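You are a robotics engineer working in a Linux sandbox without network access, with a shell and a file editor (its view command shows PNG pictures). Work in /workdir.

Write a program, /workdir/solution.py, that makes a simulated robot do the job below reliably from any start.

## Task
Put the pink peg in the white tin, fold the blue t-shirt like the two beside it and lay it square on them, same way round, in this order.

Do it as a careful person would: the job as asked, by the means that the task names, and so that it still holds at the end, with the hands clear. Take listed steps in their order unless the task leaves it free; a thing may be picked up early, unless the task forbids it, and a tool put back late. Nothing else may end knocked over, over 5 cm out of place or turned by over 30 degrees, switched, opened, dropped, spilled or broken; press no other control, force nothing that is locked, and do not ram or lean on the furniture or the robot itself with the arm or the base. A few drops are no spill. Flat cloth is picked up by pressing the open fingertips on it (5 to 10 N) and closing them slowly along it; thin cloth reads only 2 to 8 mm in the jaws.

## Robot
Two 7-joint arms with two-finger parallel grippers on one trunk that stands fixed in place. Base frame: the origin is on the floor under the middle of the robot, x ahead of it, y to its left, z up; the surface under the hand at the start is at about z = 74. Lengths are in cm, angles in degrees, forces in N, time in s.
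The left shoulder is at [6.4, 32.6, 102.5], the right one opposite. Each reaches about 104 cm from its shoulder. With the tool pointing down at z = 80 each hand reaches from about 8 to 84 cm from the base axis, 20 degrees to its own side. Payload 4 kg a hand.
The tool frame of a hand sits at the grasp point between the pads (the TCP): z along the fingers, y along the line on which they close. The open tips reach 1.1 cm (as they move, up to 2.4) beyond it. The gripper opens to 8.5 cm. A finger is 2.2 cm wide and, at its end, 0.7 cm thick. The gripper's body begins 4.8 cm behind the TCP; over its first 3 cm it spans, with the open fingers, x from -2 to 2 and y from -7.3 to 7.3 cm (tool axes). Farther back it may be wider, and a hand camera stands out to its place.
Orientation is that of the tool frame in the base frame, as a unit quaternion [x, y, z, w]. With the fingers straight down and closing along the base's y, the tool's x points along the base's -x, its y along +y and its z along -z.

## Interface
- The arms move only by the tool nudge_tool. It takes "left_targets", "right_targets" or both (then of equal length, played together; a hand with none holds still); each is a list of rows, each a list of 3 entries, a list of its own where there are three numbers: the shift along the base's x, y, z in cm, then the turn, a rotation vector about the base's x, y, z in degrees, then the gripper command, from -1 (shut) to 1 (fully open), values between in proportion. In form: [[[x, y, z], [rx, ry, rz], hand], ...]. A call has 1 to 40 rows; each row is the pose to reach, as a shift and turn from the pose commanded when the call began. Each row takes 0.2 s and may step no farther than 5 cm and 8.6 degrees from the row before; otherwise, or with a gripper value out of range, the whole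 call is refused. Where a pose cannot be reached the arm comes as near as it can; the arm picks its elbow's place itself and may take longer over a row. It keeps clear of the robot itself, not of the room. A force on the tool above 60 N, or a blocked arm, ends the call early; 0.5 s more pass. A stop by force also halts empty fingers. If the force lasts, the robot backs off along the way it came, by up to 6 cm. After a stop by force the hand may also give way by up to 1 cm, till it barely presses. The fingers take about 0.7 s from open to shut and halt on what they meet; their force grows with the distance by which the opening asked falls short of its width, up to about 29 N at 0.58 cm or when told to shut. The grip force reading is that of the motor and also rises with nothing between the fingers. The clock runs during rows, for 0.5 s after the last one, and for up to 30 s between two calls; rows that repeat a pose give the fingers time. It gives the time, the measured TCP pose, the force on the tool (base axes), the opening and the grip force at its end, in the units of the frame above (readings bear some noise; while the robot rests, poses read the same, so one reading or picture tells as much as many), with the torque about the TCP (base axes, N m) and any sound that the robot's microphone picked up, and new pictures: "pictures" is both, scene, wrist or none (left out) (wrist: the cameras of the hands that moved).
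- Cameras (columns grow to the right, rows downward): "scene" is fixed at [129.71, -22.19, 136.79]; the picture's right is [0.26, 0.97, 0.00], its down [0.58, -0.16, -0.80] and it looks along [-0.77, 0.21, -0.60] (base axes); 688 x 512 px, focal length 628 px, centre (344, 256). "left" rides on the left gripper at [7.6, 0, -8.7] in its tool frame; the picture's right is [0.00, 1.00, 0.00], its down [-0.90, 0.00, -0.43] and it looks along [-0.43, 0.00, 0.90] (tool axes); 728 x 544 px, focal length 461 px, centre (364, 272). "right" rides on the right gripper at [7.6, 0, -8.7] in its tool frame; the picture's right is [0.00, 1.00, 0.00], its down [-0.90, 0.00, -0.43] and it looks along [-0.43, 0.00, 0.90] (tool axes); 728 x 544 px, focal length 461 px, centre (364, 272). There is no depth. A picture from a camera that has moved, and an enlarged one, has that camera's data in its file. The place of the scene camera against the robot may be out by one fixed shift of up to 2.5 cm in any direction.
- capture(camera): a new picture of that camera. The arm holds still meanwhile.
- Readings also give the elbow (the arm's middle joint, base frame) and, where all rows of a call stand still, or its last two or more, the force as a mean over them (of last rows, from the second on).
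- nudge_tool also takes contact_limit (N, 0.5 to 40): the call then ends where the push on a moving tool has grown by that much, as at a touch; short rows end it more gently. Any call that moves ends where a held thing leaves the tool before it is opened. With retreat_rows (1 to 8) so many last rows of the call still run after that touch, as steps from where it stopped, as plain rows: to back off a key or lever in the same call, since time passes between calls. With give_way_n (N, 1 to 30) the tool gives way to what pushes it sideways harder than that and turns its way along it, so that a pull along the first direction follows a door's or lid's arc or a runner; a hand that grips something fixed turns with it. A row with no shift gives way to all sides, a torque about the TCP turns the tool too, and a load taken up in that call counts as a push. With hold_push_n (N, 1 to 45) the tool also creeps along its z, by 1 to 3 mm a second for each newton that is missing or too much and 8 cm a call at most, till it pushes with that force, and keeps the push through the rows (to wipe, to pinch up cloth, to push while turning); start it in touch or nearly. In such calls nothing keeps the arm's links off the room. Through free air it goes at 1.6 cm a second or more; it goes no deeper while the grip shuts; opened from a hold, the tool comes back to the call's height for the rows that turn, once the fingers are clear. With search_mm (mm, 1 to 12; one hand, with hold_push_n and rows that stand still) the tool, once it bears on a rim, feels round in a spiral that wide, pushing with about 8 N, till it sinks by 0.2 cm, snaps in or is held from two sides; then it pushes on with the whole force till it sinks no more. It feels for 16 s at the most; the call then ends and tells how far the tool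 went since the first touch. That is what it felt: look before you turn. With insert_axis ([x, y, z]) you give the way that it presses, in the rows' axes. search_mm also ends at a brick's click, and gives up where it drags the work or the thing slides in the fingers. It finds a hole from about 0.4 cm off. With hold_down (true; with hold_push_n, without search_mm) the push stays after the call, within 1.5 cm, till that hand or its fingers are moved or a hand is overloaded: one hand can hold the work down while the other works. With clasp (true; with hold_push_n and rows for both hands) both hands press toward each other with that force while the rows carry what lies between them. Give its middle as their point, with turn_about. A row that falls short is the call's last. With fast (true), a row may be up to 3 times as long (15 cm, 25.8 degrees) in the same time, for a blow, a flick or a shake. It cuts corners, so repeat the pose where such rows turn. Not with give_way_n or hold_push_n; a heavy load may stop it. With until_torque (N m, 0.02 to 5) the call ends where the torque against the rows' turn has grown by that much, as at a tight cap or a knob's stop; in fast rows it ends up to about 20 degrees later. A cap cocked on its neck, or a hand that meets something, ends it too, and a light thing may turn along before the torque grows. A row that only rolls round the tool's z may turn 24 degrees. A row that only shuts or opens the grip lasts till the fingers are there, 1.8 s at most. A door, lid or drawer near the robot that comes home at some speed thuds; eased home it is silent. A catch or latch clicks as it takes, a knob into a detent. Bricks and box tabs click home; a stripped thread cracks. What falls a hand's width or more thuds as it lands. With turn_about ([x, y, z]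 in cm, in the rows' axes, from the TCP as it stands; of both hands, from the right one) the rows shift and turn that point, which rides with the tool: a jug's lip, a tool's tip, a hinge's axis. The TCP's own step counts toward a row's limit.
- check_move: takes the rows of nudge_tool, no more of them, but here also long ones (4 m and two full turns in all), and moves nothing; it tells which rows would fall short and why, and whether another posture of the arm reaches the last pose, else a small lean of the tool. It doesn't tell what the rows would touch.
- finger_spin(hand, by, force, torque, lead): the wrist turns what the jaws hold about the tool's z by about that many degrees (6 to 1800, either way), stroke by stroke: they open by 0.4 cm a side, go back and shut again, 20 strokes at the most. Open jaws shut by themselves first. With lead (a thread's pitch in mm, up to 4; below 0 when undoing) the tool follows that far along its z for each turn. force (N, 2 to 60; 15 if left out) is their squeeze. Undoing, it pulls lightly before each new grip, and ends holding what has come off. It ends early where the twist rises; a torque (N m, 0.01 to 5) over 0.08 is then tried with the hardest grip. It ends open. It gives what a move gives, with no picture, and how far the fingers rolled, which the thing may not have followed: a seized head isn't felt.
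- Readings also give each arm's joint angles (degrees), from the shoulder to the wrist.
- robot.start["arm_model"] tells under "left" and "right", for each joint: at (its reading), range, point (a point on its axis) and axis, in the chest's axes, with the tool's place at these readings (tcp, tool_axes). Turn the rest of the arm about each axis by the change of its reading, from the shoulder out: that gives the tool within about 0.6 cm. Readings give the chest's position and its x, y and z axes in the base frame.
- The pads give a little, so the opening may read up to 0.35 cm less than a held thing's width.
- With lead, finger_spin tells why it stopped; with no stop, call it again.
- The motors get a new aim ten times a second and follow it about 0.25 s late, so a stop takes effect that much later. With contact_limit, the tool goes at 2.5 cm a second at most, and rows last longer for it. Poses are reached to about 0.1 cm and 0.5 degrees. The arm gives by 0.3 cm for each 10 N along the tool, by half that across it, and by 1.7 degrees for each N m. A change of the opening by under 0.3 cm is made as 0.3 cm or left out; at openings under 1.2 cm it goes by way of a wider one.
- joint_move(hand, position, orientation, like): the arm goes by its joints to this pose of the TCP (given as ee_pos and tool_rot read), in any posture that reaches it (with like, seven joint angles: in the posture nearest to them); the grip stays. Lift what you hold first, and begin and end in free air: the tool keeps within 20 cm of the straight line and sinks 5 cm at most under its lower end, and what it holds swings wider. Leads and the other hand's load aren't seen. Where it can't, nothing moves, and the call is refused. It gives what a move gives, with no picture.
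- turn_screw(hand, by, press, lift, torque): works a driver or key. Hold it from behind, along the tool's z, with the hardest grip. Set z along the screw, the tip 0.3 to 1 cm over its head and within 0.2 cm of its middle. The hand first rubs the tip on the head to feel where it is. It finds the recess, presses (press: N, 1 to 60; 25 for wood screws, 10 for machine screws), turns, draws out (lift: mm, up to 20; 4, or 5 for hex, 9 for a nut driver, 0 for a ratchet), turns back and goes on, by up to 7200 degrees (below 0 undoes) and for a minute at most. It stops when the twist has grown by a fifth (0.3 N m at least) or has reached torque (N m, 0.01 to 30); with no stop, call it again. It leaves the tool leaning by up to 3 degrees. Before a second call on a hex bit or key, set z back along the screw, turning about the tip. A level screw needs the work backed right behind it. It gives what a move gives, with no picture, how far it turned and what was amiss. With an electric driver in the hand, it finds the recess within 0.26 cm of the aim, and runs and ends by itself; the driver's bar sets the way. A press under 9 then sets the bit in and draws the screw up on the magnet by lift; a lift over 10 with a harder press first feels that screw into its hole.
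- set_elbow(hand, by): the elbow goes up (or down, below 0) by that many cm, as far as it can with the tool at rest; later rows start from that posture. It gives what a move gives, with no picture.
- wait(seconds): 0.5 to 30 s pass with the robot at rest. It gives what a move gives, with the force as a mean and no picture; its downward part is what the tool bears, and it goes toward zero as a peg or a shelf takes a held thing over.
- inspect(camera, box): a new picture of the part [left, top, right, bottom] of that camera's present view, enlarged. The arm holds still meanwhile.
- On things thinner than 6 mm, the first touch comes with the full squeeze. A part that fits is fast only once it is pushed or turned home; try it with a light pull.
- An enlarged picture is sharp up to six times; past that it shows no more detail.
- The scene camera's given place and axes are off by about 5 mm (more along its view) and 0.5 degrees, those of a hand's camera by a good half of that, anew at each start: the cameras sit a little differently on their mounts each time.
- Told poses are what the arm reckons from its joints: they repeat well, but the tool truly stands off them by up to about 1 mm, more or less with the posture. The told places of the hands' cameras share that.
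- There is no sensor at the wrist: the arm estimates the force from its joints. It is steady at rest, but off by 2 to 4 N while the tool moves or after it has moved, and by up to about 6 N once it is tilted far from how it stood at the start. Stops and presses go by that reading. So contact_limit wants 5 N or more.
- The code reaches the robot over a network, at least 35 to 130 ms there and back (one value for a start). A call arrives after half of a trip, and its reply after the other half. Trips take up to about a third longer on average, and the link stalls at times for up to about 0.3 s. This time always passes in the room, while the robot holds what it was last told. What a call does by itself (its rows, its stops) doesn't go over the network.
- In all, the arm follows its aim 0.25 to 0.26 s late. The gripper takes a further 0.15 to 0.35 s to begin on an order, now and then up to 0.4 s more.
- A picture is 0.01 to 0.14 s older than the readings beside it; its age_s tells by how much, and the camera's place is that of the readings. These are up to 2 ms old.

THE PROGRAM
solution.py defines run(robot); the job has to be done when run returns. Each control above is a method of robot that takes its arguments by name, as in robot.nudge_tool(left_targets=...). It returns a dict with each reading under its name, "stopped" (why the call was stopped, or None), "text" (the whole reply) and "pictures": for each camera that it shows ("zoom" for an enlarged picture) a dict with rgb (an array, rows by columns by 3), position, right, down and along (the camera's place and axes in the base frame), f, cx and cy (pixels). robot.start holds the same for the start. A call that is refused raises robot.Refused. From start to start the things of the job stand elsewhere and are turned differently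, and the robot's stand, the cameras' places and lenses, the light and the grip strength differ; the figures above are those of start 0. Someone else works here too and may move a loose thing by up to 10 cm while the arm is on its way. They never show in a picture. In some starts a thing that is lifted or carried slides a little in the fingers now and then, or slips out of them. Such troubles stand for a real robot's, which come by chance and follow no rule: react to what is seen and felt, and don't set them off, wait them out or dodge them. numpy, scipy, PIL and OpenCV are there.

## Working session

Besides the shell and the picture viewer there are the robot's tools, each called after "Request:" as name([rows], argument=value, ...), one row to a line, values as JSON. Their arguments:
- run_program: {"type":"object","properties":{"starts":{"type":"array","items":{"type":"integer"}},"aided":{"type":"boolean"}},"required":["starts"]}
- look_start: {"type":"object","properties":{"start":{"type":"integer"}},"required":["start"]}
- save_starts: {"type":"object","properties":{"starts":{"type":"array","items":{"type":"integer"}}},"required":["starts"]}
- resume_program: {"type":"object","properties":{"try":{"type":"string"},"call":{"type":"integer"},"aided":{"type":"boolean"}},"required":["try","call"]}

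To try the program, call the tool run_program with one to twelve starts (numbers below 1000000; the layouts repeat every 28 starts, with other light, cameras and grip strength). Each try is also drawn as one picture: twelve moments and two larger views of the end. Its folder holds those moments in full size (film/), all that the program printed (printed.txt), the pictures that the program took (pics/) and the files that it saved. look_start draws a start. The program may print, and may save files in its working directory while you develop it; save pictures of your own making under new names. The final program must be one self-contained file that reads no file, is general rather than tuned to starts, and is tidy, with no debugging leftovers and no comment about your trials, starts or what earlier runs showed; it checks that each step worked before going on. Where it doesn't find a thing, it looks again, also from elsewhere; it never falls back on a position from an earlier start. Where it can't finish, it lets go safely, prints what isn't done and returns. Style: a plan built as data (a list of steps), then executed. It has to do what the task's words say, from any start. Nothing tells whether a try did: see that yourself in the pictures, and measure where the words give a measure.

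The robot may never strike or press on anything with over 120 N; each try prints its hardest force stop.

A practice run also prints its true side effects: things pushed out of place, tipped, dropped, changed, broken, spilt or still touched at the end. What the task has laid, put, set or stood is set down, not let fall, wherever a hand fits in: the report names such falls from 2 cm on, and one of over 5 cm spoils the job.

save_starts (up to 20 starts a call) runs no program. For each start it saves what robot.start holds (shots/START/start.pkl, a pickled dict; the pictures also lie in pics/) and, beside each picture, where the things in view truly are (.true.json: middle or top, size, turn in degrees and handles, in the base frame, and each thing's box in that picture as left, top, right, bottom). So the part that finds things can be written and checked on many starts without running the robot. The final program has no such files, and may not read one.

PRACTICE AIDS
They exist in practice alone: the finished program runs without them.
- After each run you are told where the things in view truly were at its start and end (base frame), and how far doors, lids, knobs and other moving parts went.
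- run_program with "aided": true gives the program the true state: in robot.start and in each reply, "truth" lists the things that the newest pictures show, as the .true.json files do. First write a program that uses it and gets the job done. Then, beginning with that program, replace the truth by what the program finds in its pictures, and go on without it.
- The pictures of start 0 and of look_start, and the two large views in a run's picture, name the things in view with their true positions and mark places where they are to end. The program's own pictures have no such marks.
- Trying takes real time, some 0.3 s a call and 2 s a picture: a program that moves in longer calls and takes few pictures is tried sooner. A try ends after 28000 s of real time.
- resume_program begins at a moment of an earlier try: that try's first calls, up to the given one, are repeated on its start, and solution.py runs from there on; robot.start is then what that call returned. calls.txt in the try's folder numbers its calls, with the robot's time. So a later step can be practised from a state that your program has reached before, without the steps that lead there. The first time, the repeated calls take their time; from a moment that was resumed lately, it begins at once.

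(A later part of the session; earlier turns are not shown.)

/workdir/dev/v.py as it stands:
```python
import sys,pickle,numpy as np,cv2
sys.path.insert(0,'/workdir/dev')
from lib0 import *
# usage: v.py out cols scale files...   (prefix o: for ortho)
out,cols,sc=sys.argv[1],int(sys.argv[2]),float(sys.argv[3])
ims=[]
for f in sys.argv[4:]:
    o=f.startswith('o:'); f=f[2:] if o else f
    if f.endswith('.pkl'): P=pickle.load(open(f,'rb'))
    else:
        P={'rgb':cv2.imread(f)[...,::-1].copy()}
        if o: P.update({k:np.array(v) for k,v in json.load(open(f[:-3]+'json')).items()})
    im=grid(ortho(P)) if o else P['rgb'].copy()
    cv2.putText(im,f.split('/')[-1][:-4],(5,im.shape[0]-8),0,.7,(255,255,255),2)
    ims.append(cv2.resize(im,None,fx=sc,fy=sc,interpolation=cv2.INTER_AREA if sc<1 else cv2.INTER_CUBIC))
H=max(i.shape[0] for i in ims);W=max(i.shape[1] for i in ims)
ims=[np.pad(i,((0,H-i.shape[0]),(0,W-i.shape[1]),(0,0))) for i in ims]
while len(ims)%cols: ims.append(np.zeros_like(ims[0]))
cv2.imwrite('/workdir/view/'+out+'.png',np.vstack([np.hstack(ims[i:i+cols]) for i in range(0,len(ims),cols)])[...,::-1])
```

Request:
run_program(starts=[3,6,8,11,12,13,14,17,24,26,10,20], aided=true)

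```text
start 3: the program ran to its end; ended at 230 s after 117 calls; force stops 0; side effects: none; picture: runs/017_start3/film.png
truly, at the start (base frame, cm): pink peg middle [52.5, 28.1, 74.7], turned -41.0 degrees; pelota tin top [77.2, -29.5, 74.4], turned -90.0 degrees; blue t-shirt middle [68.5, 10.0, 75.0], its own corners (two of the hem, then the upper outer ends) [[60.7, 22.5, 74.2], [51.7, 1.7, 74.2], [75.9, -12.2, 74.3], [67.6, 28.2, 74.1]], the middle of its top edge [84.9, 12.7, 74.2], 58% lying open; folded red t-shirt middle [55.1, -28.2, 77.1], turned -91.0 degrees; folded yellow t-shirt middle [56.1, -28.0, 75.0], turned -94.0 degrees; white tin middle [77.2, -29.5, 75.5], turned -90.0 degrees
truly, at the end (base frame, cm): pink peg middle [76.9, -29.4, 75.1], turned 88.0 degrees; pelota tin top [77.2, -29.5, 74.4], turned -90.0 degrees; blue t-shirt middle [54.2, -28.4, 79.4], its own corners (two of the hem, then the upper outer ends) [[61.5, -24.8, 79.1], [59.9, -28.8, 78.7], [56.6, -24.4, 81.0], [57.9, -21.4, 79.4]], the middle of its top edge [65.1, -28.9, 78.3], 27% lying open; wing nut middle [48.5, 51.3, 75.2], turned -90.0 degrees; wing nut middle [54.0, 51.3, 75.2], turned -90.0 degrees; buffer middle [42.9, 51.7, 74.6], turned -90.0 degrees; buffer middle [37.7, 51.7, 74.6], turned -90.0 degrees; wing nut middle [59.5, 51.3, 75.2], turned -90.0 degrees; buffer middle [32.5, 51.7, 74.6], turned -90.0 degrees; bearing ring middle [37.5, 64.0, 75.0], turned -90.0 degrees; folded red t-shirt middle [55.1, -28.2, 77.1], turned -91.0 degrees; drum head middle [57.5, 65.0, 75.1], turned -90.0 degrees; folded yellow t-shirt middle [56.1, -28.0, 75.0], turned -94.0 degrees
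Done: the peg is in the tin and the folded t-shirt lies on the pile.

start 6: the program ran to its end; ended at 277 s after 129 calls; force stops 0; side effects: none; picture: runs/017_start6/film.png
truly, at the start (base frame, cm): pink peg middle [61.1, 40.1, 74.7], turned -5.0 degrees; pelota tin top [77.2, -24.5, 74.4], turned -90.0 degrees; blue t-shirt middle [67.5, 13.3, 75.0], its own corners (two of the hem, then the upper outer ends) [[58.5, 25.0, 74.2], [51.7, 3.4, 74.2], [77.2, -8.0, 74.3], [64.9, 31.3, 74.1]], the middle of its top edge [83.6, 17.7, 74.2], 58% lying open; folded red t-shirt middle [55.1, -25.9, 77.1], turned -93.0 degrees; folded yellow t-shirt middle [56.1, -25.9, 75.0], turned -96.0 degrees; wing nut middle [48.5, 56.3, 75.2], turned -90.0 degrees; wing nut middle [54.0, 56.3, 75.2], turned -90.0 degrees; wing nut middle [59.5, 56.3, 75.2], turned -90.0 degrees; buffer middle [42.9, 56.7, 74.6], turned -90.0 degrees; white tin middle [77.2, -24.5, 75.5], turned -90.0 degrees; buffer middle [37.7, 56.7, 74.6], turned -90.0 degrees; buffer middle [32.5, 56.7, 74.6], turned -90.0 degrees; drum head middle [57.5, 70.0, 75.1], turned -90.0 degrees
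truly, at the end (base frame, cm): pink peg middle [77.2, -24.5, 75.1], turned 88.0 degrees; pelota tin top [77.2, -24.5, 74.4], turned -90.0 degrees; blue t-shirt middle [54.2, -26.1, 79.4], its own corners (two of the hem, then the upper outer ends) [[61.1, -24.5, 79.1], [61.2, -30.0, 78.7], [54.7, -19.5, 80.5], [57.2, -19.0, 79.3]], the middle of its top edge [65.0, -26.7, 78.3], 26% lying open; wing nut middle [48.5, 56.3, 75.2], turned -90.0 degrees; wing nut middle [54.0, 56.3, 75.2], turned -90.0 degrees; buffer middle [42.9, 56.7, 74.6], turned -90.0 degrees; buffer middle [37.7, 56.7, 74.6], turned -90.0 degrees; wing nut middle [59.5, 56.3, 75.2], turned -90.0 degrees; buffer middle [32.5, 56.7, 74.6], turned -90.0 degrees; folded red t-shirt middle [55.1, -25.9, 77.1], turned -93.0 degrees; folded yellow t-shirt middle [56.1, -25.9, 75.0], turned -96.0 degrees
Setback: a pinch took too little cloth
Done: the peg is in the tin and the folded t-shirt lies on the pile.

start 8: the program ran to its end; ended at 235 s after 117 calls; force stops 0; side effects: none; picture: runs/017_start8/film.png
truly, at the start (base frame, cm): pink peg middle [51.4, 27.6, 74.7], turned 28.0 degrees; pelota tin top [77.2, -29.5, 74.4], turned -90.0 degrees; blue t-shirt middle [66.3, 7.8, 75.0], its own corners (two of the hem, then the upper outer ends) [[59.5, 20.9, 74.2], [49.0, 0.8, 74.2], [72.1, -14.9, 74.3], [66.9, 26.0, 74.1]], the middle of its top edge [83.0, 9.3, 74.2], 58% lying open; folded red t-shirt middle [56.8, -30.0, 77.1], turned -88.0 degrees; folded yellow t-shirt middle [57.9, -29.5, 75.0], turned -90.0 degrees; wing nut middle [48.5, 51.3, 75.2], turned -90.0 degrees; wing nut middle [54.0, 51.3, 75.2], turned -90.0 degrees; wing nut middle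 [59.5, 51.3, 75.2], turned -90.0 degrees; buffer middle [42.9, 51.7, 74.6], turned -90.0 degrees; buffer middle [37.7, 51.7, 74.6], turned -90.0 degrees
truly, at the end (base frame, cm): pink peg middle [76.9, -29.6, 75.1], turned 92.0 degrees; pelota tin top [77.2, -29.5, 74.4], turned -90.0 degrees; blue t-shirt middle [55.4, -31.0, 79.3], its own corners (two of the hem, then the upper outer ends) [[63.6, -27.4, 79.1], [62.0, -33.3, 78.7], [54.8, -27.6, 80.6], [57.2, -26.0, 79.3]], the middle of its top edge [66.0, -29.5, 78.3], 28% lying open; wing nut middle [48.5, 51.3, 75.2], turned -90.0 degrees; wing nut middle [54.0, 51.3, 75.2], turned -90.0 degrees; buffer middle [42.9, 51.7, 74.6], turned -90.0 degrees; buffer middle [37.7, 51.7, 74.6], turned -90.0 degrees; wing nut middle [59.5, 51.3, 75.2], turned -90.0 degrees; buffer middle [32.5, 51.7, 74.6], turned -90.0 degrees; bearing ring middle [37.5, 64.0, 75.0], turned -90.0 degrees; folded red t-shirt middle [56.8, -30.0, 77.1], turned -88.0 degrees; drum head middle [57.5, 65.0, 75.1], turned -90.0 degrees; folded yellow t-shirt middle [57.9, -29.5, 75.0], turned -90.0 degrees
Done: the peg is in the tin and the folded t-shirt lies on the pile.

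start 11: the program ran to its end; ended at 240 s after 115 calls; force stops 0; side effects: none; picture: runs/017_start11/film.png
truly, at the start (base frame, cm): pink peg middle [52.0, 33.2, 74.7], turned -168.0 degrees; pelota tin top [77.2, -24.5, 74.4], turned -90.0 degrees; blue t-shirt middle [60.4, 13.5, 75.0], its own corners (two of the hem, then the upper outer ends) [[52.5, 25.9, 74.2], [43.8, 4.9, 74.2], [68.2, -8.6, 74.3], [59.3, 31.6, 74.1]], the middle of its top edge [76.9, 16.4, 74.2], 58% lying open; folded red t-shirt middle [55.1, -22.2, 77.1], turned -88.0 degrees; folded yellow t-shirt middle [56.2, -21.7, 75.0], turned -90.0 degrees; wing nut middle [48.5, 56.3, 75.2], turned -90.0 degrees; wing nut middle [54.0, 56.3, 75.2], turned -90.0 degrees
truly, at the end (base frame, cm): pink peg middle [77.4, -25.0, 75.1], turned -91.0 degrees; pelota tin top [77.2, -24.5, 74.4], turned -90.0 degrees; blue t-shirt middle [53.6, -23.8, 79.4], its own corners (two of the hem, then the upper outer ends) [[46.1, -32.8, 76.4], [59.1, -25.7, 78.3], [53.6, -18.6, 79.3], [56.5, -19.2, 78.3]], the middle of its top edge [63.8, -21.5, 78.3], 28% lying open; folded red t-shirt middle [55.1, -22.2, 77.1], turned -88.0 degrees; folded yellow t-shirt middle [56.2, -21.7, 75.0], turned -90.0 degrees
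Done: the peg is in the tin and the folded t-shirt lies on the pile.

start 12: the program ran to its end; ended at 241 s after 115 calls; force stops 0; side effects: none; picture: runs/017_start12/film.png
truly, at the start (base frame, cm): pink peg middle [62.4, 43.1, 74.7], turned -47.0 degrees; pelota tin top [72.2, -24.5, 74.4], turned -90.0 degrees; blue t-shirt middle [60.3, 14.1, 75.0], its own corners (two of the hem, then the upper outer ends) [[52.9, 26.8, 74.2], [43.3, 6.3, 74.2], [67.2, -8.3, 74.3], [60.0, 32.3, 74.1]], the middle of its top edge [76.9, 16.4, 74.2], 58% lying open; folded red t-shirt middle [51.5, -26.8, 77.1], turned -89.0 degrees; folded yellow t-shirt middle [52.5, -26.5, 75.0], turned -92.0 degrees; wing nut middle [43.5, 56.3, 75.2], turned -90.0 degrees; wing nut middle [49.0, 56.3, 75.2], turned -90.0 degrees; buffer middle [37.9, 56.7, 74.6], turned -90.0 degrees; wing nut middle [54.5, 56.3, 75.2], turned -90.0 degrees; buffer middle [32.7, 56.7, 74.6], turned -90.0 degrees; buffer middle [27.5, 56.7, 74.6], turned -90.0 degrees; white tin middle [72.2, -24.5, 75.5], turned -90.0 degrees
truly, at the end (base frame, cm): pink peg middle [72.0, -24.8, 75.1], turned 89.0 degrees; pelota tin top [72.2, -24.5, 74.4], turned -90.0 degrees; blue t-shirt middle [49.9, -26.9, 79.4], its own corners (two of the hem, then the upper outer ends) [[55.5, -22.8, 79.0], [54.9, -30.5, 78.7], [52.8, -25.2, 78.7], [50.7, -18.8, 78.9]], the middle of its top edge [60.4, -27.5, 78.3], 27% lying open; wing nut middle [49.0, 56.3, 75.2], turned -90.0 degrees; wing nut middle [43.5, 56.3, 75.2], turned -90.0 degrees; wing nut middle [54.5, 56.3, 75.2], turned -90.0 degrees; buffer middle [37.9, 56.7, 74.6], turned -90.0 degrees; buffer middle [32.7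, 56.7, 74.6], turned -90.0 degrees; buffer middle [27.5, 56.7, 74.6], turned -90.0 degrees; folded red t-shirt middle [51.5, -26.8, 77.1], turned -89.0 degrees; folded yellow t-shirt middle [52.5, -26.5, 75.0], turned -92.0 degrees
Done: the peg is in the tin and the folded t-shirt lies on the pile.

start 13: the program ran to its end; ended at 240 s after 115 calls; force stops 0; side effects: none; picture: runs/017_start13/film.png
truly, at the start (base frame, cm): pink peg middle [46.5, 33.4, 74.7], turned 143.0 degrees; pelota tin top [72.2, -34.5, 74.4], turned -90.0 degrees; blue t-shirt middle [62.1, 7.1, 75.0], its own corners (two of the hem, then the upper outer ends) [[54.3, 19.6, 74.2], [45.3, -1.1, 74.2], [69.5, -15.1, 74.3], [61.3, 25.3, 74.1]], the middle of its top edge [78.5, 9.8, 74.2], 58% lying open; folded red t-shirt middle [49.7, -31.4, 77.1], turned -88.0 degrees; folded yellow t-shirt middle [50.7, -30.9, 75.0], turned -91.0 degrees; wing nut middle [49.0, 46.3, 75.2], turned -90.0 degrees; wing nut middle [54.5, 46.3, 75.2], turned -90.0 degrees; wing nut middle [43.5, 46.3, 75.2], turned -90.0 degrees; buffer middle [37.9, 46.7, 74.6], turned -90.0 degrees; buffer middle [27.5, 46.7, 74.6], turned -90.0 degrees
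truly, at the end (base frame, cm): pink peg middle [72.2, -34.6, 75.1], turned -92.0 degrees; pelota tin top [72.2, -34.5, 74.4], turned -90.0 degrees; blue t-shirt middle [49.6, -32.3, 79.3], its own corners (two of the hem, then the upper outer ends) [[55.8, -27.5, 78.9], [55.9, -33.0, 78.6], [51.6, -27.8, 81.0], [51.2, -26.6, 80.1]], the middle of its top edge [61.3, -31.4, 78.3], 28% lying open; wing nut middle [49.0, 46.3, 75.2], turned -90.0 degrees; wing nut middle [43.5, 46.3, 75.2], turned -90.0 degrees; wing nut middle [54.5, 46.3, 75.2], turned -90.0 degrees; buffer middle [37.9, 46.7, 74.6], turned -90.0 degrees; buffer middle [32.7, 46.7, 74.6], turned -90.0 degrees; buffer middle [27.5, 46.7, 74.6], turned -90.0 degrees; drum head middle [52.5, 60.0, 75.1], turned -90.0 degrees; bearing ring middle [32.5, 59.0, 75.0], turned -90.0 degrees; folded red t-shirt middle [49.7, -31.4, 77.1], turned -88.0 degrees; folded yellow t-shirt middle [50.7, -30.9, 75.0], turned -91.0 degrees
Done: the peg is in the tin and the folded t-shirt lies on the pile.

start 14: the program ran to its end; ended at 236 s after 115 calls; force stops 0; side effects: none; picture: runs/017_start14/film.png
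truly, at the start (base frame, cm): pink peg middle [45.7, 21.8, 74.7], turned 33.0 degrees; pelota tin top [72.2, -34.5, 74.4], turned -90.0 degrees; blue t-shirt middle [64.6, 3.8, 75.0], its own corners (two of the hem, then the upper outer ends) [[56.2, 15.9, 74.2], [48.2, -5.3, 74.2], [73.1, -18.1, 74.3], [62.9, 21.9, 74.1]], the middle of its top edge [80.9, 7.3, 74.2], 58% lying open; folded red t-shirt middle [48.9, -30.5, 77.1], turned -89.0 degrees; folded yellow t-shirt middle [49.9, -30.1, 75.0], turned -91.0 degrees; white tin middle [72.2, -34.5, 75.5], turned -90.0 degrees
truly, at the end (base frame, cm): pink peg middle [72.1, -34.9, 75.1], turned 92.0 degrees; pelota tin top [72.2, -34.5, 74.4], turned -90.0 degrees; blue t-shirt middle [48.1, -30.7, 79.3], its own corners (two of the hem, then the upper outer ends) [[56.2, -27.3, 79.2], [55.1, -31.0, 78.8], [48.7, -25.2, 80.2], [51.4, -32.8, 78.9]], the middle of its top edge [58.9, -31.7, 78.3], 28% lying open; buffer middle [27.5, 46.7, 74.6], turned -90.0 degrees; folded red t-shirt middle [48.9, -30.5, 77.1], turned -89.0 degrees; folded yellow t-shirt middle [49.9, -30.1, 75.0], turned -91.0 degrees
Done: the peg is in the tin and the folded t-shirt lies on the pile.

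start 17: the program ran to its end; ended at 237 s after 115 calls; force stops 0; side effects: none; picture: runs/017_start17/film.png
truly, at the start (base frame, cm): pink peg middle [49.1, 36.6, 74.7], turned -92.0 degrees; pelota tin top [72.2, -24.5, 74.4], turned -90.0 degrees; blue t-shirt middle [56.2, 16.8, 75.0], its own corners (two of the hem, then the upper outer ends) [[48.3, 29.2, 74.2], [39.4, 8.4, 74.2], [63.8, -5.4, 74.3], [55.2, 34.9, 74.1]], the middle of its top edge [72.6, 19.6, 74.2], 58% lying open; folded red t-shirt middle [51.4, -24.5, 77.1], turned -89.0 degrees; folded yellow t-shirt middle [52.4, -24.1, 75.0], turned -92.0 degrees; white tin middle [72.2, -24.5, 75.5], turned -90.0 degrees; wing nut middle [43.5, 56.3, 75.2], turned -90.0 degrees; wing nut middle [49.0, 56.3, 75.2], turned -90.0 degrees; buffer middle [37.9, 56.7, 74.6], turned -90.0 degrees; wing nut middle [54.5, 56.3, 75.2], turned -90.0 degrees; buffer middle [32.7, 56.7, 74.6], turned -90.0 degrees; buffer middle [27.5, 56.7, 74.6], turned -90.0 degrees
truly, at the end (base frame, cm): pink peg middle [72.3, -24.7, 75.1], turned -90.0 degrees; pelota tin top [72.2, -24.5, 74.4], turned -90.0 degrees; blue t-shirt middle [49.3, -22.8, 79.6], its own corners (two of the hem, then the upper outer ends) [[58.3, -21.4, 78.3], [50.7, -16.6, 78.3], [47.5, -25.2, 79.6], [52.8, -15.5, 79.9]], the middle of its top edge [60.7, -25.1, 78.3], 27% lying open; wing nut middle [49.0, 56.3, 75.2], turned -90.0 degrees; wing nut middle [43.5, 56.3, 75.2], turned -90.0 degrees; wing nut middle [54.5, 56.3, 75.2], turned -90.0 degrees; buffer middle [37.9, 56.7, 74.6], turned -90.0 degrees; buffer middle [32.7, 56.7, 74.6], turned -90.0 degrees; buffer middle [27.5, 56.7, 74.6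], turned -90.0 degrees; folded red t-shirt middle [51.4, -24.5, 77.1], turned -89.0 degrees; folded yellow t-shirt middle [52.4, -24.1, 75.0], turned -92.0 degrees
Done: the peg is in the tin and the folded t-shirt lies on the pile.

start 24: the program ran to its end; ended at 235 s after 115 calls; force stops 0; side effects: none; picture: runs/017_start24/film.png
truly, at the start (base frame, cm): pink peg middle [51.6, 41.8, 74.7], turned 11.0 degrees; pelota tin top [72.2, -24.5, 74.4], turned -90.0 degrees; blue t-shirt middle [55.3, 13.2, 75.0], its own corners (two of the hem, then the upper outer ends) [[47.7, 25.8, 74.2], [38.4, 5.2, 74.2], [62.4, -9.1, 74.3], [54.7, 31.4, 74.1]], the middle of its top edge [71.8, 15.7, 74.2], 58% lying open; folded red t-shirt middle [49.9, -22.1, 77.1], turned -85.0 degrees; folded yellow t-shirt middle [51.1, -21.3, 75.0], turned -88.0 degrees; wing nut middle [49.0, 56.3, 75.2], turned -90.0 degrees; wing nut middle [43.5, 56.3, 75.2], turned -90.0 degrees; wing nut middle [54.5, 56.3, 75.2], turned -90.0 degrees; buffer middle [37.9, 56.7, 74.6], turned -90.0 degrees; buffer middle [32.7, 56.7, 74.6], turned -90.0 degrees; buffer middle [27.5, 56.7, 74.6], turned -90.0 degrees; white tin middle [72.2, -24.5, 75.5], turned -90.0 degrees
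truly, at the end (base frame, cm): pink peg middle [71.9, -24.7, 75.1], turned 91.0 degrees; pelota tin top [72.2, -24.5, 74.4], turned -90.0 degrees; blue t-shirt middle [48.9, -22.5, 79.3], its own corners (two of the hem, then the upper outer ends) [[56.2, -20.2, 79.2], [54.6, -22.4, 78.9], [50.3, -18.6, 80.3], [51.3, -24.0, 78.9]], the middle of its top edge [59.7, -21.5, 78.3], 28% lying open; wing nut middle [49.0, 56.3, 75.2], turned -90.0 degrees; wing nut middle [43.5, 56.3, 75.2], turned -90.0 degrees; wing nut middle [54.5, 56.3, 75.2], turned -90.0 degrees; buffer middle [37.9, 56.7, 74.6], turned -90.0 degrees; buffer middle [32.7, 56.7, 74.6], turned -90.0 degrees; buffer middle [27.5, 56.7, 74.6], turned -90.0 degrees; folded red t-shirt middle [49.9, -22.1, 77.1], turned -85.0 degrees; folded yellow t-shirt middle [51.1, -21.3, 75.0], turned -88.0 degrees
Done: the peg is in the tin and the folded t-shirt lies on the pile.

start 26: the program ran to its end; ended at 254 s after 126 calls; force stops 0; side effects: none; picture: runs/017_start26/film.png
truly, at the start (base frame, cm): pink peg middle [56.7, 37.5, 74.7], turned 147.0 degrees; pelota tin top [72.2, -29.5, 74.4], turned -90.0 degrees; blue t-shirt middle [61.7, 13.7, 75.0], its own corners (two of the hem, then the upper outer ends) [[53.7, 26.0, 74.2], [45.1, 5.1, 74.2], [69.6, -8.4, 74.3], [60.6, 31.8, 74.1]], the middle of its top edge [78.1, 16.7, 74.2], 58% lying open; folded red t-shirt middle [49.0, -26.7, 77.1], turned -91.0 degrees; folded yellow t-shirt middle [50.0, -26.5, 75.0], turned -94.0 degrees; wing nut middle [54.5, 51.3, 75.2], turned -90.0 degrees; wing nut middle [49.0, 51.3, 75.2], turned -90.0 degrees; wing nut middle [43.5, 51.3, 75.2], turned -90.0 degrees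; buffer middle [37.9, 51.7, 74.6], turned -90.0 degrees; buffer middle [32.7, 51.7, 74.6], turned -90.0 degrees; white tin middle [72.2, -29.5, 75.5], turned -90.0 degrees; drum head middle [52.5, 65.0, 75.1], turned -90.0 degrees; buffer middle [27.5, 51.7, 74.6], turned -90.0 degrees; bearing ring middle [32.5, 64.0, 75.0], turned -90.0 degrees
truly, at the end (base frame, cm): pink peg middle [72.0, -29.5, 75.1], turned -89.0 degrees; pelota tin top [72.2, -29.5, 74.4], turned -90.0 degrees; blue t-shirt middle [48.2, -26.7, 79.3], its own corners (two of the hem, then the upper outer ends) [[55.6, -26.6, 79.0], [56.1, -28.4, 78.7], [49.1, -20.0, 79.9], [52.1, -25.0, 79.1]], the middle of its top edge [59.0, -26.4, 78.3], 26% lying open; wing nut middle [49.0, 51.3, 75.2], turned -90.0 degrees; wing nut middle [43.5, 51.3, 75.2], turned -90.0 degrees; wing nut middle [54.5, 51.3, 75.2], turned -90.0 degrees; buffer middle [37.9, 51.7, 74.6], turned -90.0 degrees; buffer middle [32.7, 51.7, 74.6], turned -90.0 degrees; buffer middle [27.5, 51.7, 74.6], turned -90.0 degrees; drum head middle [52.5, 65.0, 75.1], turned -90.0 degrees; folded red t-shirt middle [49.0, -26.7, 77.1], turned -91.0 degrees; bearing ring middle [32.5, 64.0, 75.0], turned -90.0 degrees; folded yellow t-shirt middle [50.0, -26.5, 75.0], turned -94.0 degrees
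Setback: the fingers did not close on the peg
Done: the peg is in the tin and the folded t-shirt lies on the pile.

start 10: the program ran to its end; ended at 234 s after 115 calls; force stops 0; side effects: none; picture: runs/017_start10/film.png
truly, at the start (base frame, cm): pink peg middle [49.7, 26.2, 74.7], turned 93.0 degrees; pelota tin top [77.2, -29.5, 74.4], turned -90.0 degrees; blue t-shirt middle [59.8, 6.2, 75.0], its own corners (two of the hem, then the upper outer ends) [[51.5, 18.4, 74.2], [43.3, -2.7, 74.2], [68.1, -15.7, 74.3], [58.3, 24.3, 74.1]], the middle of its top edge [76.1, 9.5, 74.2], 58% lying open; folded red t-shirt middle [56.0, -31.0, 77.1], turned -77.0 degrees; folded yellow t-shirt middle [57.0, -29.7, 75.0], turned -80.0 degrees; wing nut middle [48.5, 51.3, 75.2], turned -90.0 degrees; wing nut middle [54.0, 51.3, 75.2], turned -90.0 degrees; wing nut middle [59.5, 51.3, 75.2], turned -90.0 degrees; buffer middle [42.9, 51.7, 74.6], turned -90.0 degrees; buffer middle [37.7, 51.7, 74.6], turned -90.0 degrees; buffer middle [32.5, 51.7, 74.6], turned -90.0 degrees
truly, at the end (base frame, cm): pink peg middle [76.8, -29.4, 75.1], turned -90.0 degrees; pelota tin top [77.2, -29.5, 74.4], turned -90.0 degrees; blue t-shirt middle [54.7, -31.5, 79.3], its own corners (two of the hem, then the upper outer ends) [[61.0, -25.1, 78.7], [60.8, -31.8, 78.8], [53.6, -26.9, 80.1], [58.3, -29.1, 78.6]], the middle of its top edge [64.9, -29.0, 78.3], 28% lying open; wing nut middle [48.5, 51.3, 75.2], turned -90.0 degrees; wing nut middle [54.0, 51.3, 75.2], turned -90.0 degrees; buffer middle [42.9, 51.7, 74.6], turned -90.0 degrees; buffer middle [37.7, 51.7, 74.6], turned -90.0 degrees; wing nut middle [59.5, 51.3, 75.2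], turned -90.0 degrees; buffer middle [32.5, 51.7, 74.6], turned -90.0 degrees; bearing ring middle [37.5, 64.0, 75.0], turned -90.0 degrees; folded red t-shirt middle [56.0, -30.9, 77.1], turned -77.0 degrees; drum head middle [57.5, 65.0, 75.1], turned -90.0 degrees; folded yellow t-shirt middle [57.0, -29.7, 75.0], turned -80.0 degrees
Done: the peg is in the tin and the folded t-shirt lies on the pile.

start 20: the program ran to its end; ended at 242 s after 117 calls; force stops 0; side effects: none; picture: runs/017_start20/film.png
truly, at the start (base frame, cm): pink peg middle [43.8, 41.9, 74.7], turned 113.0 degrees; pelota tin top [72.2, -24.5, 74.4], turned -90.0 degrees; blue t-shirt middle [58.8, 15.0, 75.0], its own corners (two of the hem, then the upper outer ends) [[49.5, 26.4, 74.2], [43.2, 4.6, 74.2], [69.0, -6.1, 74.3], [55.7, 32.9, 74.1]], the middle of its top edge [74.8, 19.8, 74.2], 58% lying open; folded red t-shirt middle [50.4, -24.8, 77.1], turned -95.0 degrees; folded yellow t-shirt middle [51.4, -25.0, 75.0], turned -98.0 degrees; wing nut middle [54.5, 56.3, 75.2], turned -90.0 degrees; wing nut middle [49.0, 56.3, 75.2], turned -90.0 degrees; white tin middle [72.2, -24.5, 75.5], turned -90.0 degrees; wing nut middle [43.5, 56.3, 75.2], turned -90.0 degrees; buffer middle [37.9, 56.7, 74.6], turned -90.0 degrees; buffer middle [32.7, 56.7, 74.6], turned -90.0 degrees; buffer middle [27.5, 56.7, 74.6], turned -90.0 degrees; drum head middle [52.5, 70.0, 75.1], turned -90.0 degrees
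truly, at the end (base frame, cm): pink peg middle [72.3, -24.6, 75.1], turned -92.0 degrees; pelota tin top [72.2, -24.5, 74.4], turned -90.0 degrees; blue t-shirt middle [49.5, -25.0, 79.3], its own corners (two of the hem, then the upper outer ends) [[58.4, -22.3, 79.0], [56.9, -26.6, 78.8], [51.4, -19.7, 80.4], [53.4, -27.3, 79.1]], the middle of its top edge [60.1, -25.5, 78.3], 27% lying open; wing nut middle [49.0, 56.3, 75.2], turned -90.0 degrees; wing nut middle [43.5, 56.3, 75.2], turned -90.0 degrees; wing nut middle [54.5, 56.3, 75.2], turned -90.0 degrees; buffer middle [37.9, 56.7, 74.6], turned -90.0 degrees; buffer middle [32.7, 56.7, 74.6], turned -90.0 degrees; buffer middle [27.5, 56.7, 74.6], turned -90.0 degrees; folded red t-shirt middle [50.4, -24.8, 77.1], turned -95.0 degrees; folded yellow t-shirt middle [51.4, -25.0, 75.0], turned -98.0 degrees
Done: the peg is in the tin and the folded t-shirt lies on the pile.
```

```bash
cd /workdir && python dev/sm.py 017; RES=.08 python dev/st.py 017 4
```

```text
# 3 {}
   c1 [0.4, 0.33] z76.8 hem [-2.9 23.5] tip [28.9 34.4] top 41.8 collar 2.1 15.3 line 103.2 vmin -0.3 
   c2 [0.23, 0.33] z76.9 width [18.2 19. ] head 101.2 v -9.5 9.6 u -2.9 41.8 
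   c3 [0.44, 0.23] z77.8 width [17.7 18.7] head 101.9 v -9.4 9.8 u -2.8 20.8 
   c4 [0.72, 0.81] held [[1.5, 7.2], [1.5, -7.2]] behind 0 50 z81.5 edges [-0. 0.9 0.3 0.9] pile [-0.1 21.7 17.7] 
   
   TRUE centre [-0.9, 0.2] neck [10.0, 0.5] corners [[-10.3, -9.1], [-10.1, 9.5], [10.1, 9.1], [9.7, -9.0]] zc 79.4
# 6 {}
   c1 [0.28, 0.2] z76.5 hem [ 0.1 25.6] tip [32.1 33.8] top 42.8 collar 1.4 14.7 line 101.9 vmin -0.2 
   c2 [0.24, 0.24] z76.7 width [17.8 17.5] head 101.9 v -9.0 9.0 u -2.1 42.7 
   !! c3 SETBACK Setback('a pinch took too little cloth')
   c3 [0.64, 0.0] z76.8 z76.8 width [17.9 17.5] head 99.9 v -9.1 9.0 u 0.5 44.4 
   c3 [0.69, 0.36] z78.4 width [17.7 17.9] head 100.5 v -9.0 9.2 u -2.1 20.7 
   c4 [0.69, 0.76] held [[1.5, 7.2], [1.5, -7.2]] behind 0 30 z81.6 edges [-0.1 0.7 -0.1 1.5] pile [-2.5 22.1 18. ] 
   
   TRUE centre [-0.9, 0.2] neck [9.9, 0.3] corners [[-10.9, -7.5], [-9.9, 10.1], [10.6, 8.0], [9.0, -9.1]] zc 79.4
# 8 {}
   c1 [0.32, 0.24] z76.6 hem [-2.4 24.8] tip [30. 35.4] top 42.2 collar 2.3 15.8 line 103.0 vmin -0.3 
   c2 [0.24, 0.24] z77.3 width [18.4 18.8] head 101.9 v -9.6 9.5 u -3.0 42.3 
   c3 [0.44, 0.32] z78.2 width [19. 19.2] head 100.2 v -9.8 9.8 u -2.4 20.7 
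   c4 [0.76, 0.64] held [[1.5, 7.9], [1.5, -7.9]] behind 0 59 z81.6 edges [0.6 0.8 0.2 2.3] pile [ 2.1 21.5 17.7] 
   
   TRUE centre [-1.4, 1.0] neck [9.2, -0.2] corners [[-11.1, -8.6], [-10.1, 10.8], [10.4, 8.3], [8.8, -9.0]] zc 79.3
# 10 {}
   c1 [0.39, 0.63] z76.7 hem [-3.3 24.2] tip [28.6 35.6] top 41.7 collar 2.8 16.2 line 104.4 vmin -0.3 
   c2 [0.24, 0.24] z76.6 width [18.5 19.4] head 103.1 v -9.8 10.0 u -3.7 41.4 
   c3 [0.27, 0.36] z77.7 width [18.1 19.3] head 104.8 v -9.6 10.2 u -2.5 20.5 
   c4 [0.84, 0.81] held [[1.5, 7.4], [1.5, -7.4]] behind 0 50 z81.4 edges [0.6 0.6 0.9 1.1] pile [13. 21.6 17.7] 
   
   TRUE centre [-1.4, 0.3] neck [9.1, 0.2] corners [[-10.0, -9.7], [-11.1, 9.8], [9.9, 8.3], [9.4, -9.1]] zc 79.3
# 11 {}
   c1 [0.32, 0.25] z77.0 hem [-1.9 24.1] tip [29.8 34.6] top 42.6 collar 2.4 15.4 line 105.6 vmin -0.4 
   c2 [0.29, 0.21] z76.8 width [17.9 18.1] head 104.6 v -9.4 9.3 u -2.3 42.2 
   c3 [0.21, 0.32] z78.6 width [20. 18.9] head 109.4 v -10.1 10.1 u -1.7 20.9 
   c4 [0.51, 0.65] held [[1.5, 8.4], [1.5, -8.4]] behind 0 40 z81.8 edges [0.1 0.3 0.9 1.7] pile [ 2.3 21.7 17.8] 
   
   TRUE centre [-1.6, 1.5] neck [8.7, -0.4] corners [[-9.1, -9.2], [-11.2, 10.4], [10.2, 8.0], [10.0, -9.5]] zc 79.4
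# 12 {dl=8.7, sl1=1.0}
   c1 [0.33, 0.33] z76.3 hem [-3.5 24.1] tip [28.7 35.2] top 41.5 collar 2.3 15.9 line 104.2 vmin -0.4 
   c2 [0.2, 0.24] z76.9 width [18.4 19.2] head 103.3 v -9.8 9.8 u -3.6 41.1 
   c3 [0.35, 0.33] z77.8 width [18.6 18.9] head 105.7 v -9.6 10.1 u -2.8 20.6 
   c4 [0.59, 0.64] held [[1.5, 7.7], [1.5, -7.7]] behind 0 35 z81.4 edges [1.2 0.2 0.5 1.4] pile [ 0.3 21.7 17.9] 
   
   TRUE centre [-1.6, 0.1] neck [8.9, 0.9] corners [[-10.9, -9.6], [-11.0, 9.9], [10.0, 9.1], [9.7, -7.4]] zc 79.4
# 13 {dl=8.7, sl1=1.0}
   c1 [0.36, 0.4] z76.6 hem [-2.4 23.7] tip [29.2 34.8] top 42.1 collar 2.1 15.4 line 104.8 vmin -0.3 
   c2 [0.36, 0.32] z77.2 width [18. 18.8] head 102.9 v -9.5 9.7 u -2.7 41.8 
   ! 87 c3 SHORT right hand : row 15 (row 15: joint 3, 7 at its end (1 is at the shoulder); short by 2.9 cm and 2.0 degrees)
   ! 89 c3 SHORT right hand : row 3 (row 3: joint 3, 7 at its end (1 is at the shoulder); short by 1.4 cm and 1.0 degrees)
   c3 [0.28, 0.4] z80.8 width [18.8 19. ] head 101.9 v -9.7 9.6 u 0.9 20.7 
   c4 [0.68, 0.76] held [[3.8, 7.8], [3.8, -7.8]] behind 0 35 z81.5 edges [-0.8 2. -0.2 2.4] pile [ 1.9 21.8 17.9] 
   
   TRUE centre [-0.1, 0.9] neck [11.6, 0.4] corners [[-9.6, -8.1], [-9.1, 10.4], [11.1, 9.1], [10.4, -8.8]] zc 79.3
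# 14 {dl=8.7, sl1=2.0, hem1=-3.4}
   c1 [0.72, 0.35] z76.3 hem [-1.2 24.3] tip [30.3 33.9] top 42.1 collar 1.7 14.9 line 103.2 vmin -0.2 
   c2 [0.25, 0.33] z76.8 width [17.6 17.7] head 101.7 v -9.0 9.0 u -1.6 42.6 
   ! 87 c3 SHORT right hand : row 15 (row 15: joint 3, 7 at its end (1 is at the shoulder); short by 1.1 cm and 1.0 degrees)
   ! 89 c3 SHORT right hand : row 3 (row 3: joint 3, 7 at its end (1 is at the shoulder); short by 1.4 cm and 1.0 degrees)
   c3 [0.35, 0.35] z78.0 width [18.3 18.1] head 98.7 v -9.3 9.2 u -2.0 20.9 
   c4 [0.55, 0.75] held [[1.5, 7.5], [1.5, -7.5]] behind 0 30 z81.1 edges [-0.1 0.8 0.4 1.5] pile [ 1.4 21.5 17.7] 
   
   TRUE centre [-0.8, 0.2] neck [10.0, 1.4] corners [[-10.2, -9.1], [-10.8, 9.3], [10.4, 9.3], [9.5, -9.1]] zc 79.3
# 17 {rdir3=-100, rtilt3=25}
   c1 [0.43, 0.65] z76.5 hem [-1.8 25. ] tip [30.7 35. ] top 42.4 collar 1.9 15.6 line 101.1 vmin -0.4 
   c2 [0.23, 0.23] z77.3 width [18. 18.4] head 100.5 v -9.5 9.4 u -2.7 42.1 
   c3 [0.29, 0.36] z78.7 width [18.5 18.8] head 101.9 v -9.5 9.8 u -1.0 21.4 
   c4 [0.59, 0.76] held [[2.1, 7.7], [2.1, -7.7]] behind 0 30 z82.4 edges [1.2 0.1 2.6 0.7] pile [ 1.2 21.6 17.7] 
   
   TRUE centre [-2.1, -1.7] neck [9.3, 0.8] corners [[-11.2, 6.8], [9.5, 8.9], [10.6, -6.3], [-8.8, -11.5]] zc 79.6
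# 20 {}
   c1 [0.32, 0.32] z76.7 hem [-2.4 23.7] tip [29.3 34.7] top 41.7 collar 2.0 15.5 line 103.3 vmin -0.3 
   c2 [0.39, 0.23] z76.7 width [18. 19.4] head 101.3 v -9.7 9.8 u -2.8 41.3 
   c3 [0.37, 0.23] z78.1 width [18.2 19.2] head 102.6 v -9.7 10.1 u -1.7 20.5 
   c4 [0.76, 0.64] held [[1.5, 7.5], [1.5, -7.5]] behind 0 35 z81.2 edges [-0. 0.8 1. 1.7] pile [-4.1 21.9 17.8] 
   
   TRUE centre [-0.9, 0.3] neck [9.7, -0.1] corners [[-10.6, -8.7], [-10.0, 9.8], [10.5, 8.0], [8.9, -9.5]] zc 79.3
# 24 {rdir3=-100, rtilt3=25, dl=7.9}
   c1 [0.48, 0.36] z76.7 hem [-2.9 24.2] tip [28.9 35.3] top 41.9 collar 2.5 16.1 line 103.1 vmin -0.5 
   c2 [0.41, 0.27] z76.6 width [17.7 19.3] head 101.7 v -9.7 9.7 u -3.2 41.6 
   c3 [0.36, 0.36] z78.0 width [18.1 19.4] head 103.5 v -9.9 9.9 u -2.7 20.6 
   c4 [0.8, 0.77] held [[1.5, 7.4], [1.5, -7.4]] behind 0 30 z81.7 edges [0.1 0.8 0.6 1.7] pile [ 5.3 21.6 17.7] 
   
   TRUE centre [-1.0, 0.3] neck [9.8, 0.3] corners [[-10.2, -9.1], [-10.7, 9.6], [10.1, 9.5], [10.0, -8.3]] zc 79.3
# 26 {dl=7.9, lift=0}
   !! p1 SETBACK Setback('the fingers did not close on the peg')
   c1 [0.32, 0.44] z76.7 hem [-0.4 25.7] tip [32.3 34.6] top 43.3 collar 1.7 15.2 line 100.2 vmin -0.3 
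   c2 [0.28, 0.32] z76.8 width [18.1 17.6] head 100.2 v -9.2 9.1 u -1.9 43.1 
   c3 [0.44, 0.28] z77.9 width [17.4 18.3] head 100.6 v -9.2 9.4 u -1.2 21.4 
   c4 [0.76, 0.84] held [[2.1, 7.1], [2.1, -7.1]] behind 0 64 z81.1 edges [-0.1 1. 0.1 0.7] pile [ 0. 21.7 17.8] 
   
   TRUE centre [-0.8, 0.0] neck [10.0, -0.5] corners [[-10.7, -8.6], [-9.9, 9.7], [10.6, 7.2], [10.0, -8.9]] zc 79.3
```

View /workdir/view/a.png

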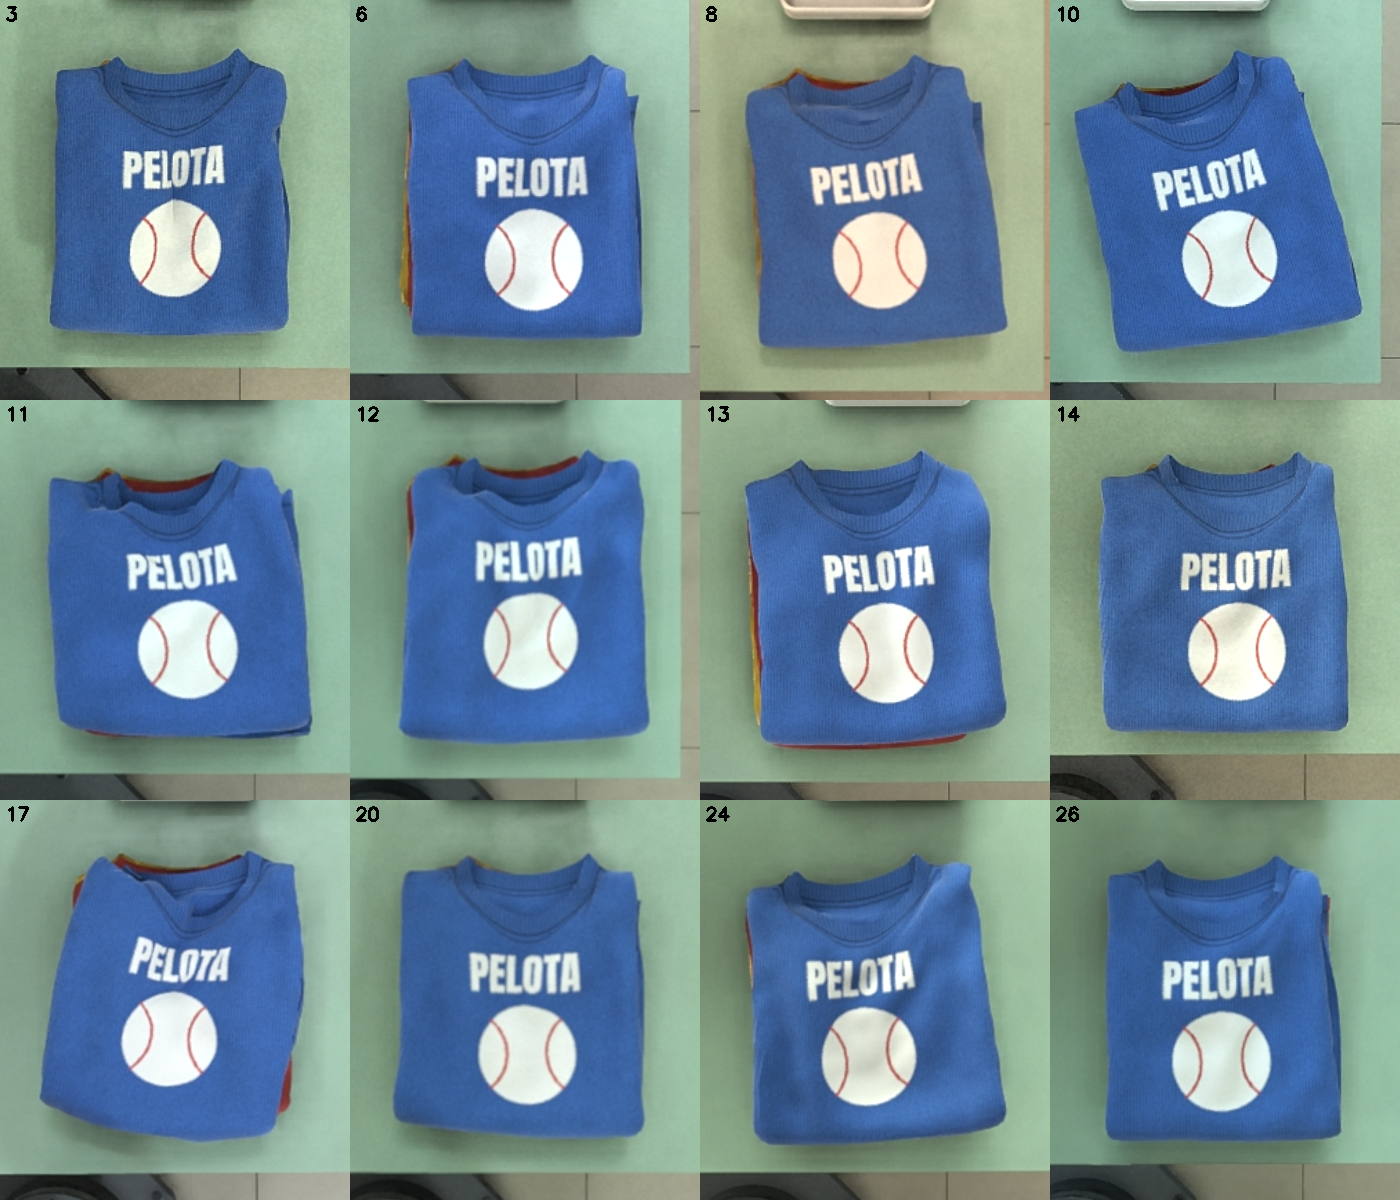

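```bash
cd /workdir && RES=.1 python dev/st.py 017 123 11 17 13 6
```

```text
(no output)
```

View /workdir/view/a.png

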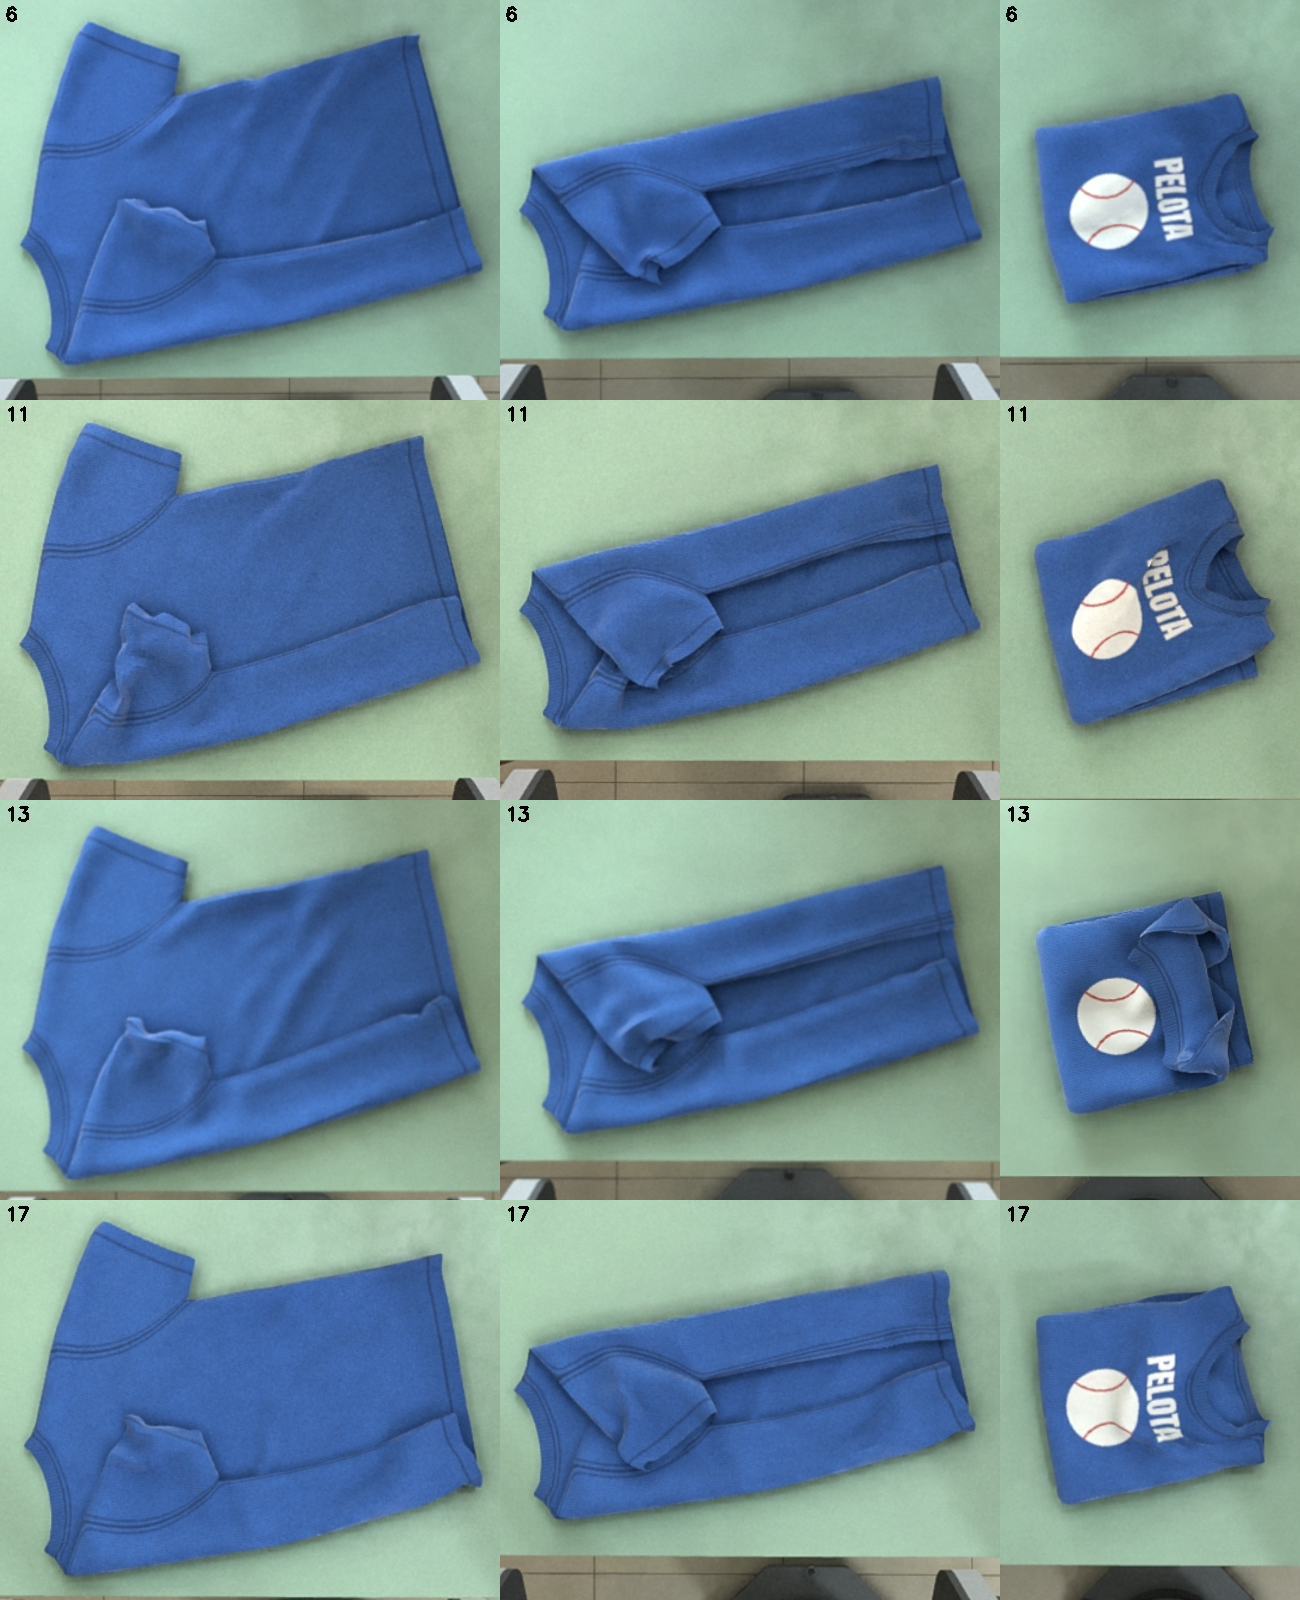

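```bash
cd /workdir && f(){ ls runs/017_start$1/[01]*_c4_*.pkl | tail -4; }; python dev/v.py out 4 0.56 $(f 11) $(f 17) $(f 20); grep -A12 '== c3' runs/017_start13/log.txt | grep ' mv ' | sed 's/|l.*|r/|r/' | cut -c1-110;  grep -A12 '== c3' runs/017_start20/log.txt | grep ' mv ' | sed 's/|l.*|r/|r/' | cut -c1-110
```

```text
80 mv t=156.9 |r [38.3,25.9,85.8] Fz=0.0 w=3.92 j=[-100,-50,-154,72,-4,43,129]  
83 mv t=158.3 |r [38.4,25.9,77.2] Fz=-0.3 w=3.92 j=[-100,-58,-155,75,-6,33,128]  
84 mv t=159.5 |r [38.7,26.2,76.8] Fz=6.0 w=4.0 j=[-101,-58,-155,74,-6,33,128]  
85 mv t=165.1 |r [39.0,26.2,76.9] Fz=7.0 w=0.4 j=[-101,-58,-155,74,-6,33,128]  
86 mv t=165.8 |r [38.8,26.0,77.3] Fz=0.2 w=0.4 j=[-101,-58,-155,74,-6,34,129]  
87 mv t=170.3 |r [45.9,-6.7,88.6] Fz=0.2 w=0.36 j=[-149,-25,-175,109,-13,33,176]  SHORT right hand out of reac
88 mv t=172.6 |r [45.9,-6.7,88.6] Fz=0.5 w=2.96 j=[-149,-25,-175,109,-13,33,176]  
89 mv t=173.9 |r [46.3,-8.8,89.3] Fz=1.0 w=2.96 j=[-150,-24,-174,109,-12,35,176]  SHORT right hand out of reac
90 mv t=175.0 |r [46.2,-8.8,96.4] Fz=0.3 w=2.96 j=[-145,-18,-168,102,-11,48,175]  
82 mv t=160.3 |r [38.6,33.0,85.8] Fz=0.2 w=3.96 j=[54,69,-59,50,78,77,92]  
85 mv t=161.6 |r [38.6,33.0,77.3] Fz=2.1 w=3.96 j=[53,75,-56,53,82,71,86]  
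86 mv t=162.7 |r [38.7,33.1,76.9] Fz=4.5 w=3.96 j=[54,76,-56,52,81,71,87]  
87 mv t=168.3 |r [38.9,33.1,76.9] Fz=7.3 w=0.23 j=[54,76,-56,52,81,71,87]  
88 mv t=169.0 |r [38.8,33.1,77.6] Fz=0.8 w=0.23 j=[54,75,-56,52,81,71,87]  
89 mv t=173.4 |r [46.1,-4.4,79.0] Fz=2.3 w=0.23 j=[-8,62,-69,109,78,52,94]  
90 mv t=174.6 |r [46.1,-4.4,79.0] Fz=1.7 w=3.04 j=[-8,62,-69,109,78,52,94]  
91 mv t=176.3 |r [46.8,-7.8,82.5] Fz=0.3 w=3.04 j=[-14,59,-73,110,73,54,102]  
92 mv t=177.4 |r [46.7,-7.8,89.5] Fz=0.3 w=3.04 j=[-17,54,-81,106,63,61,108]  
```

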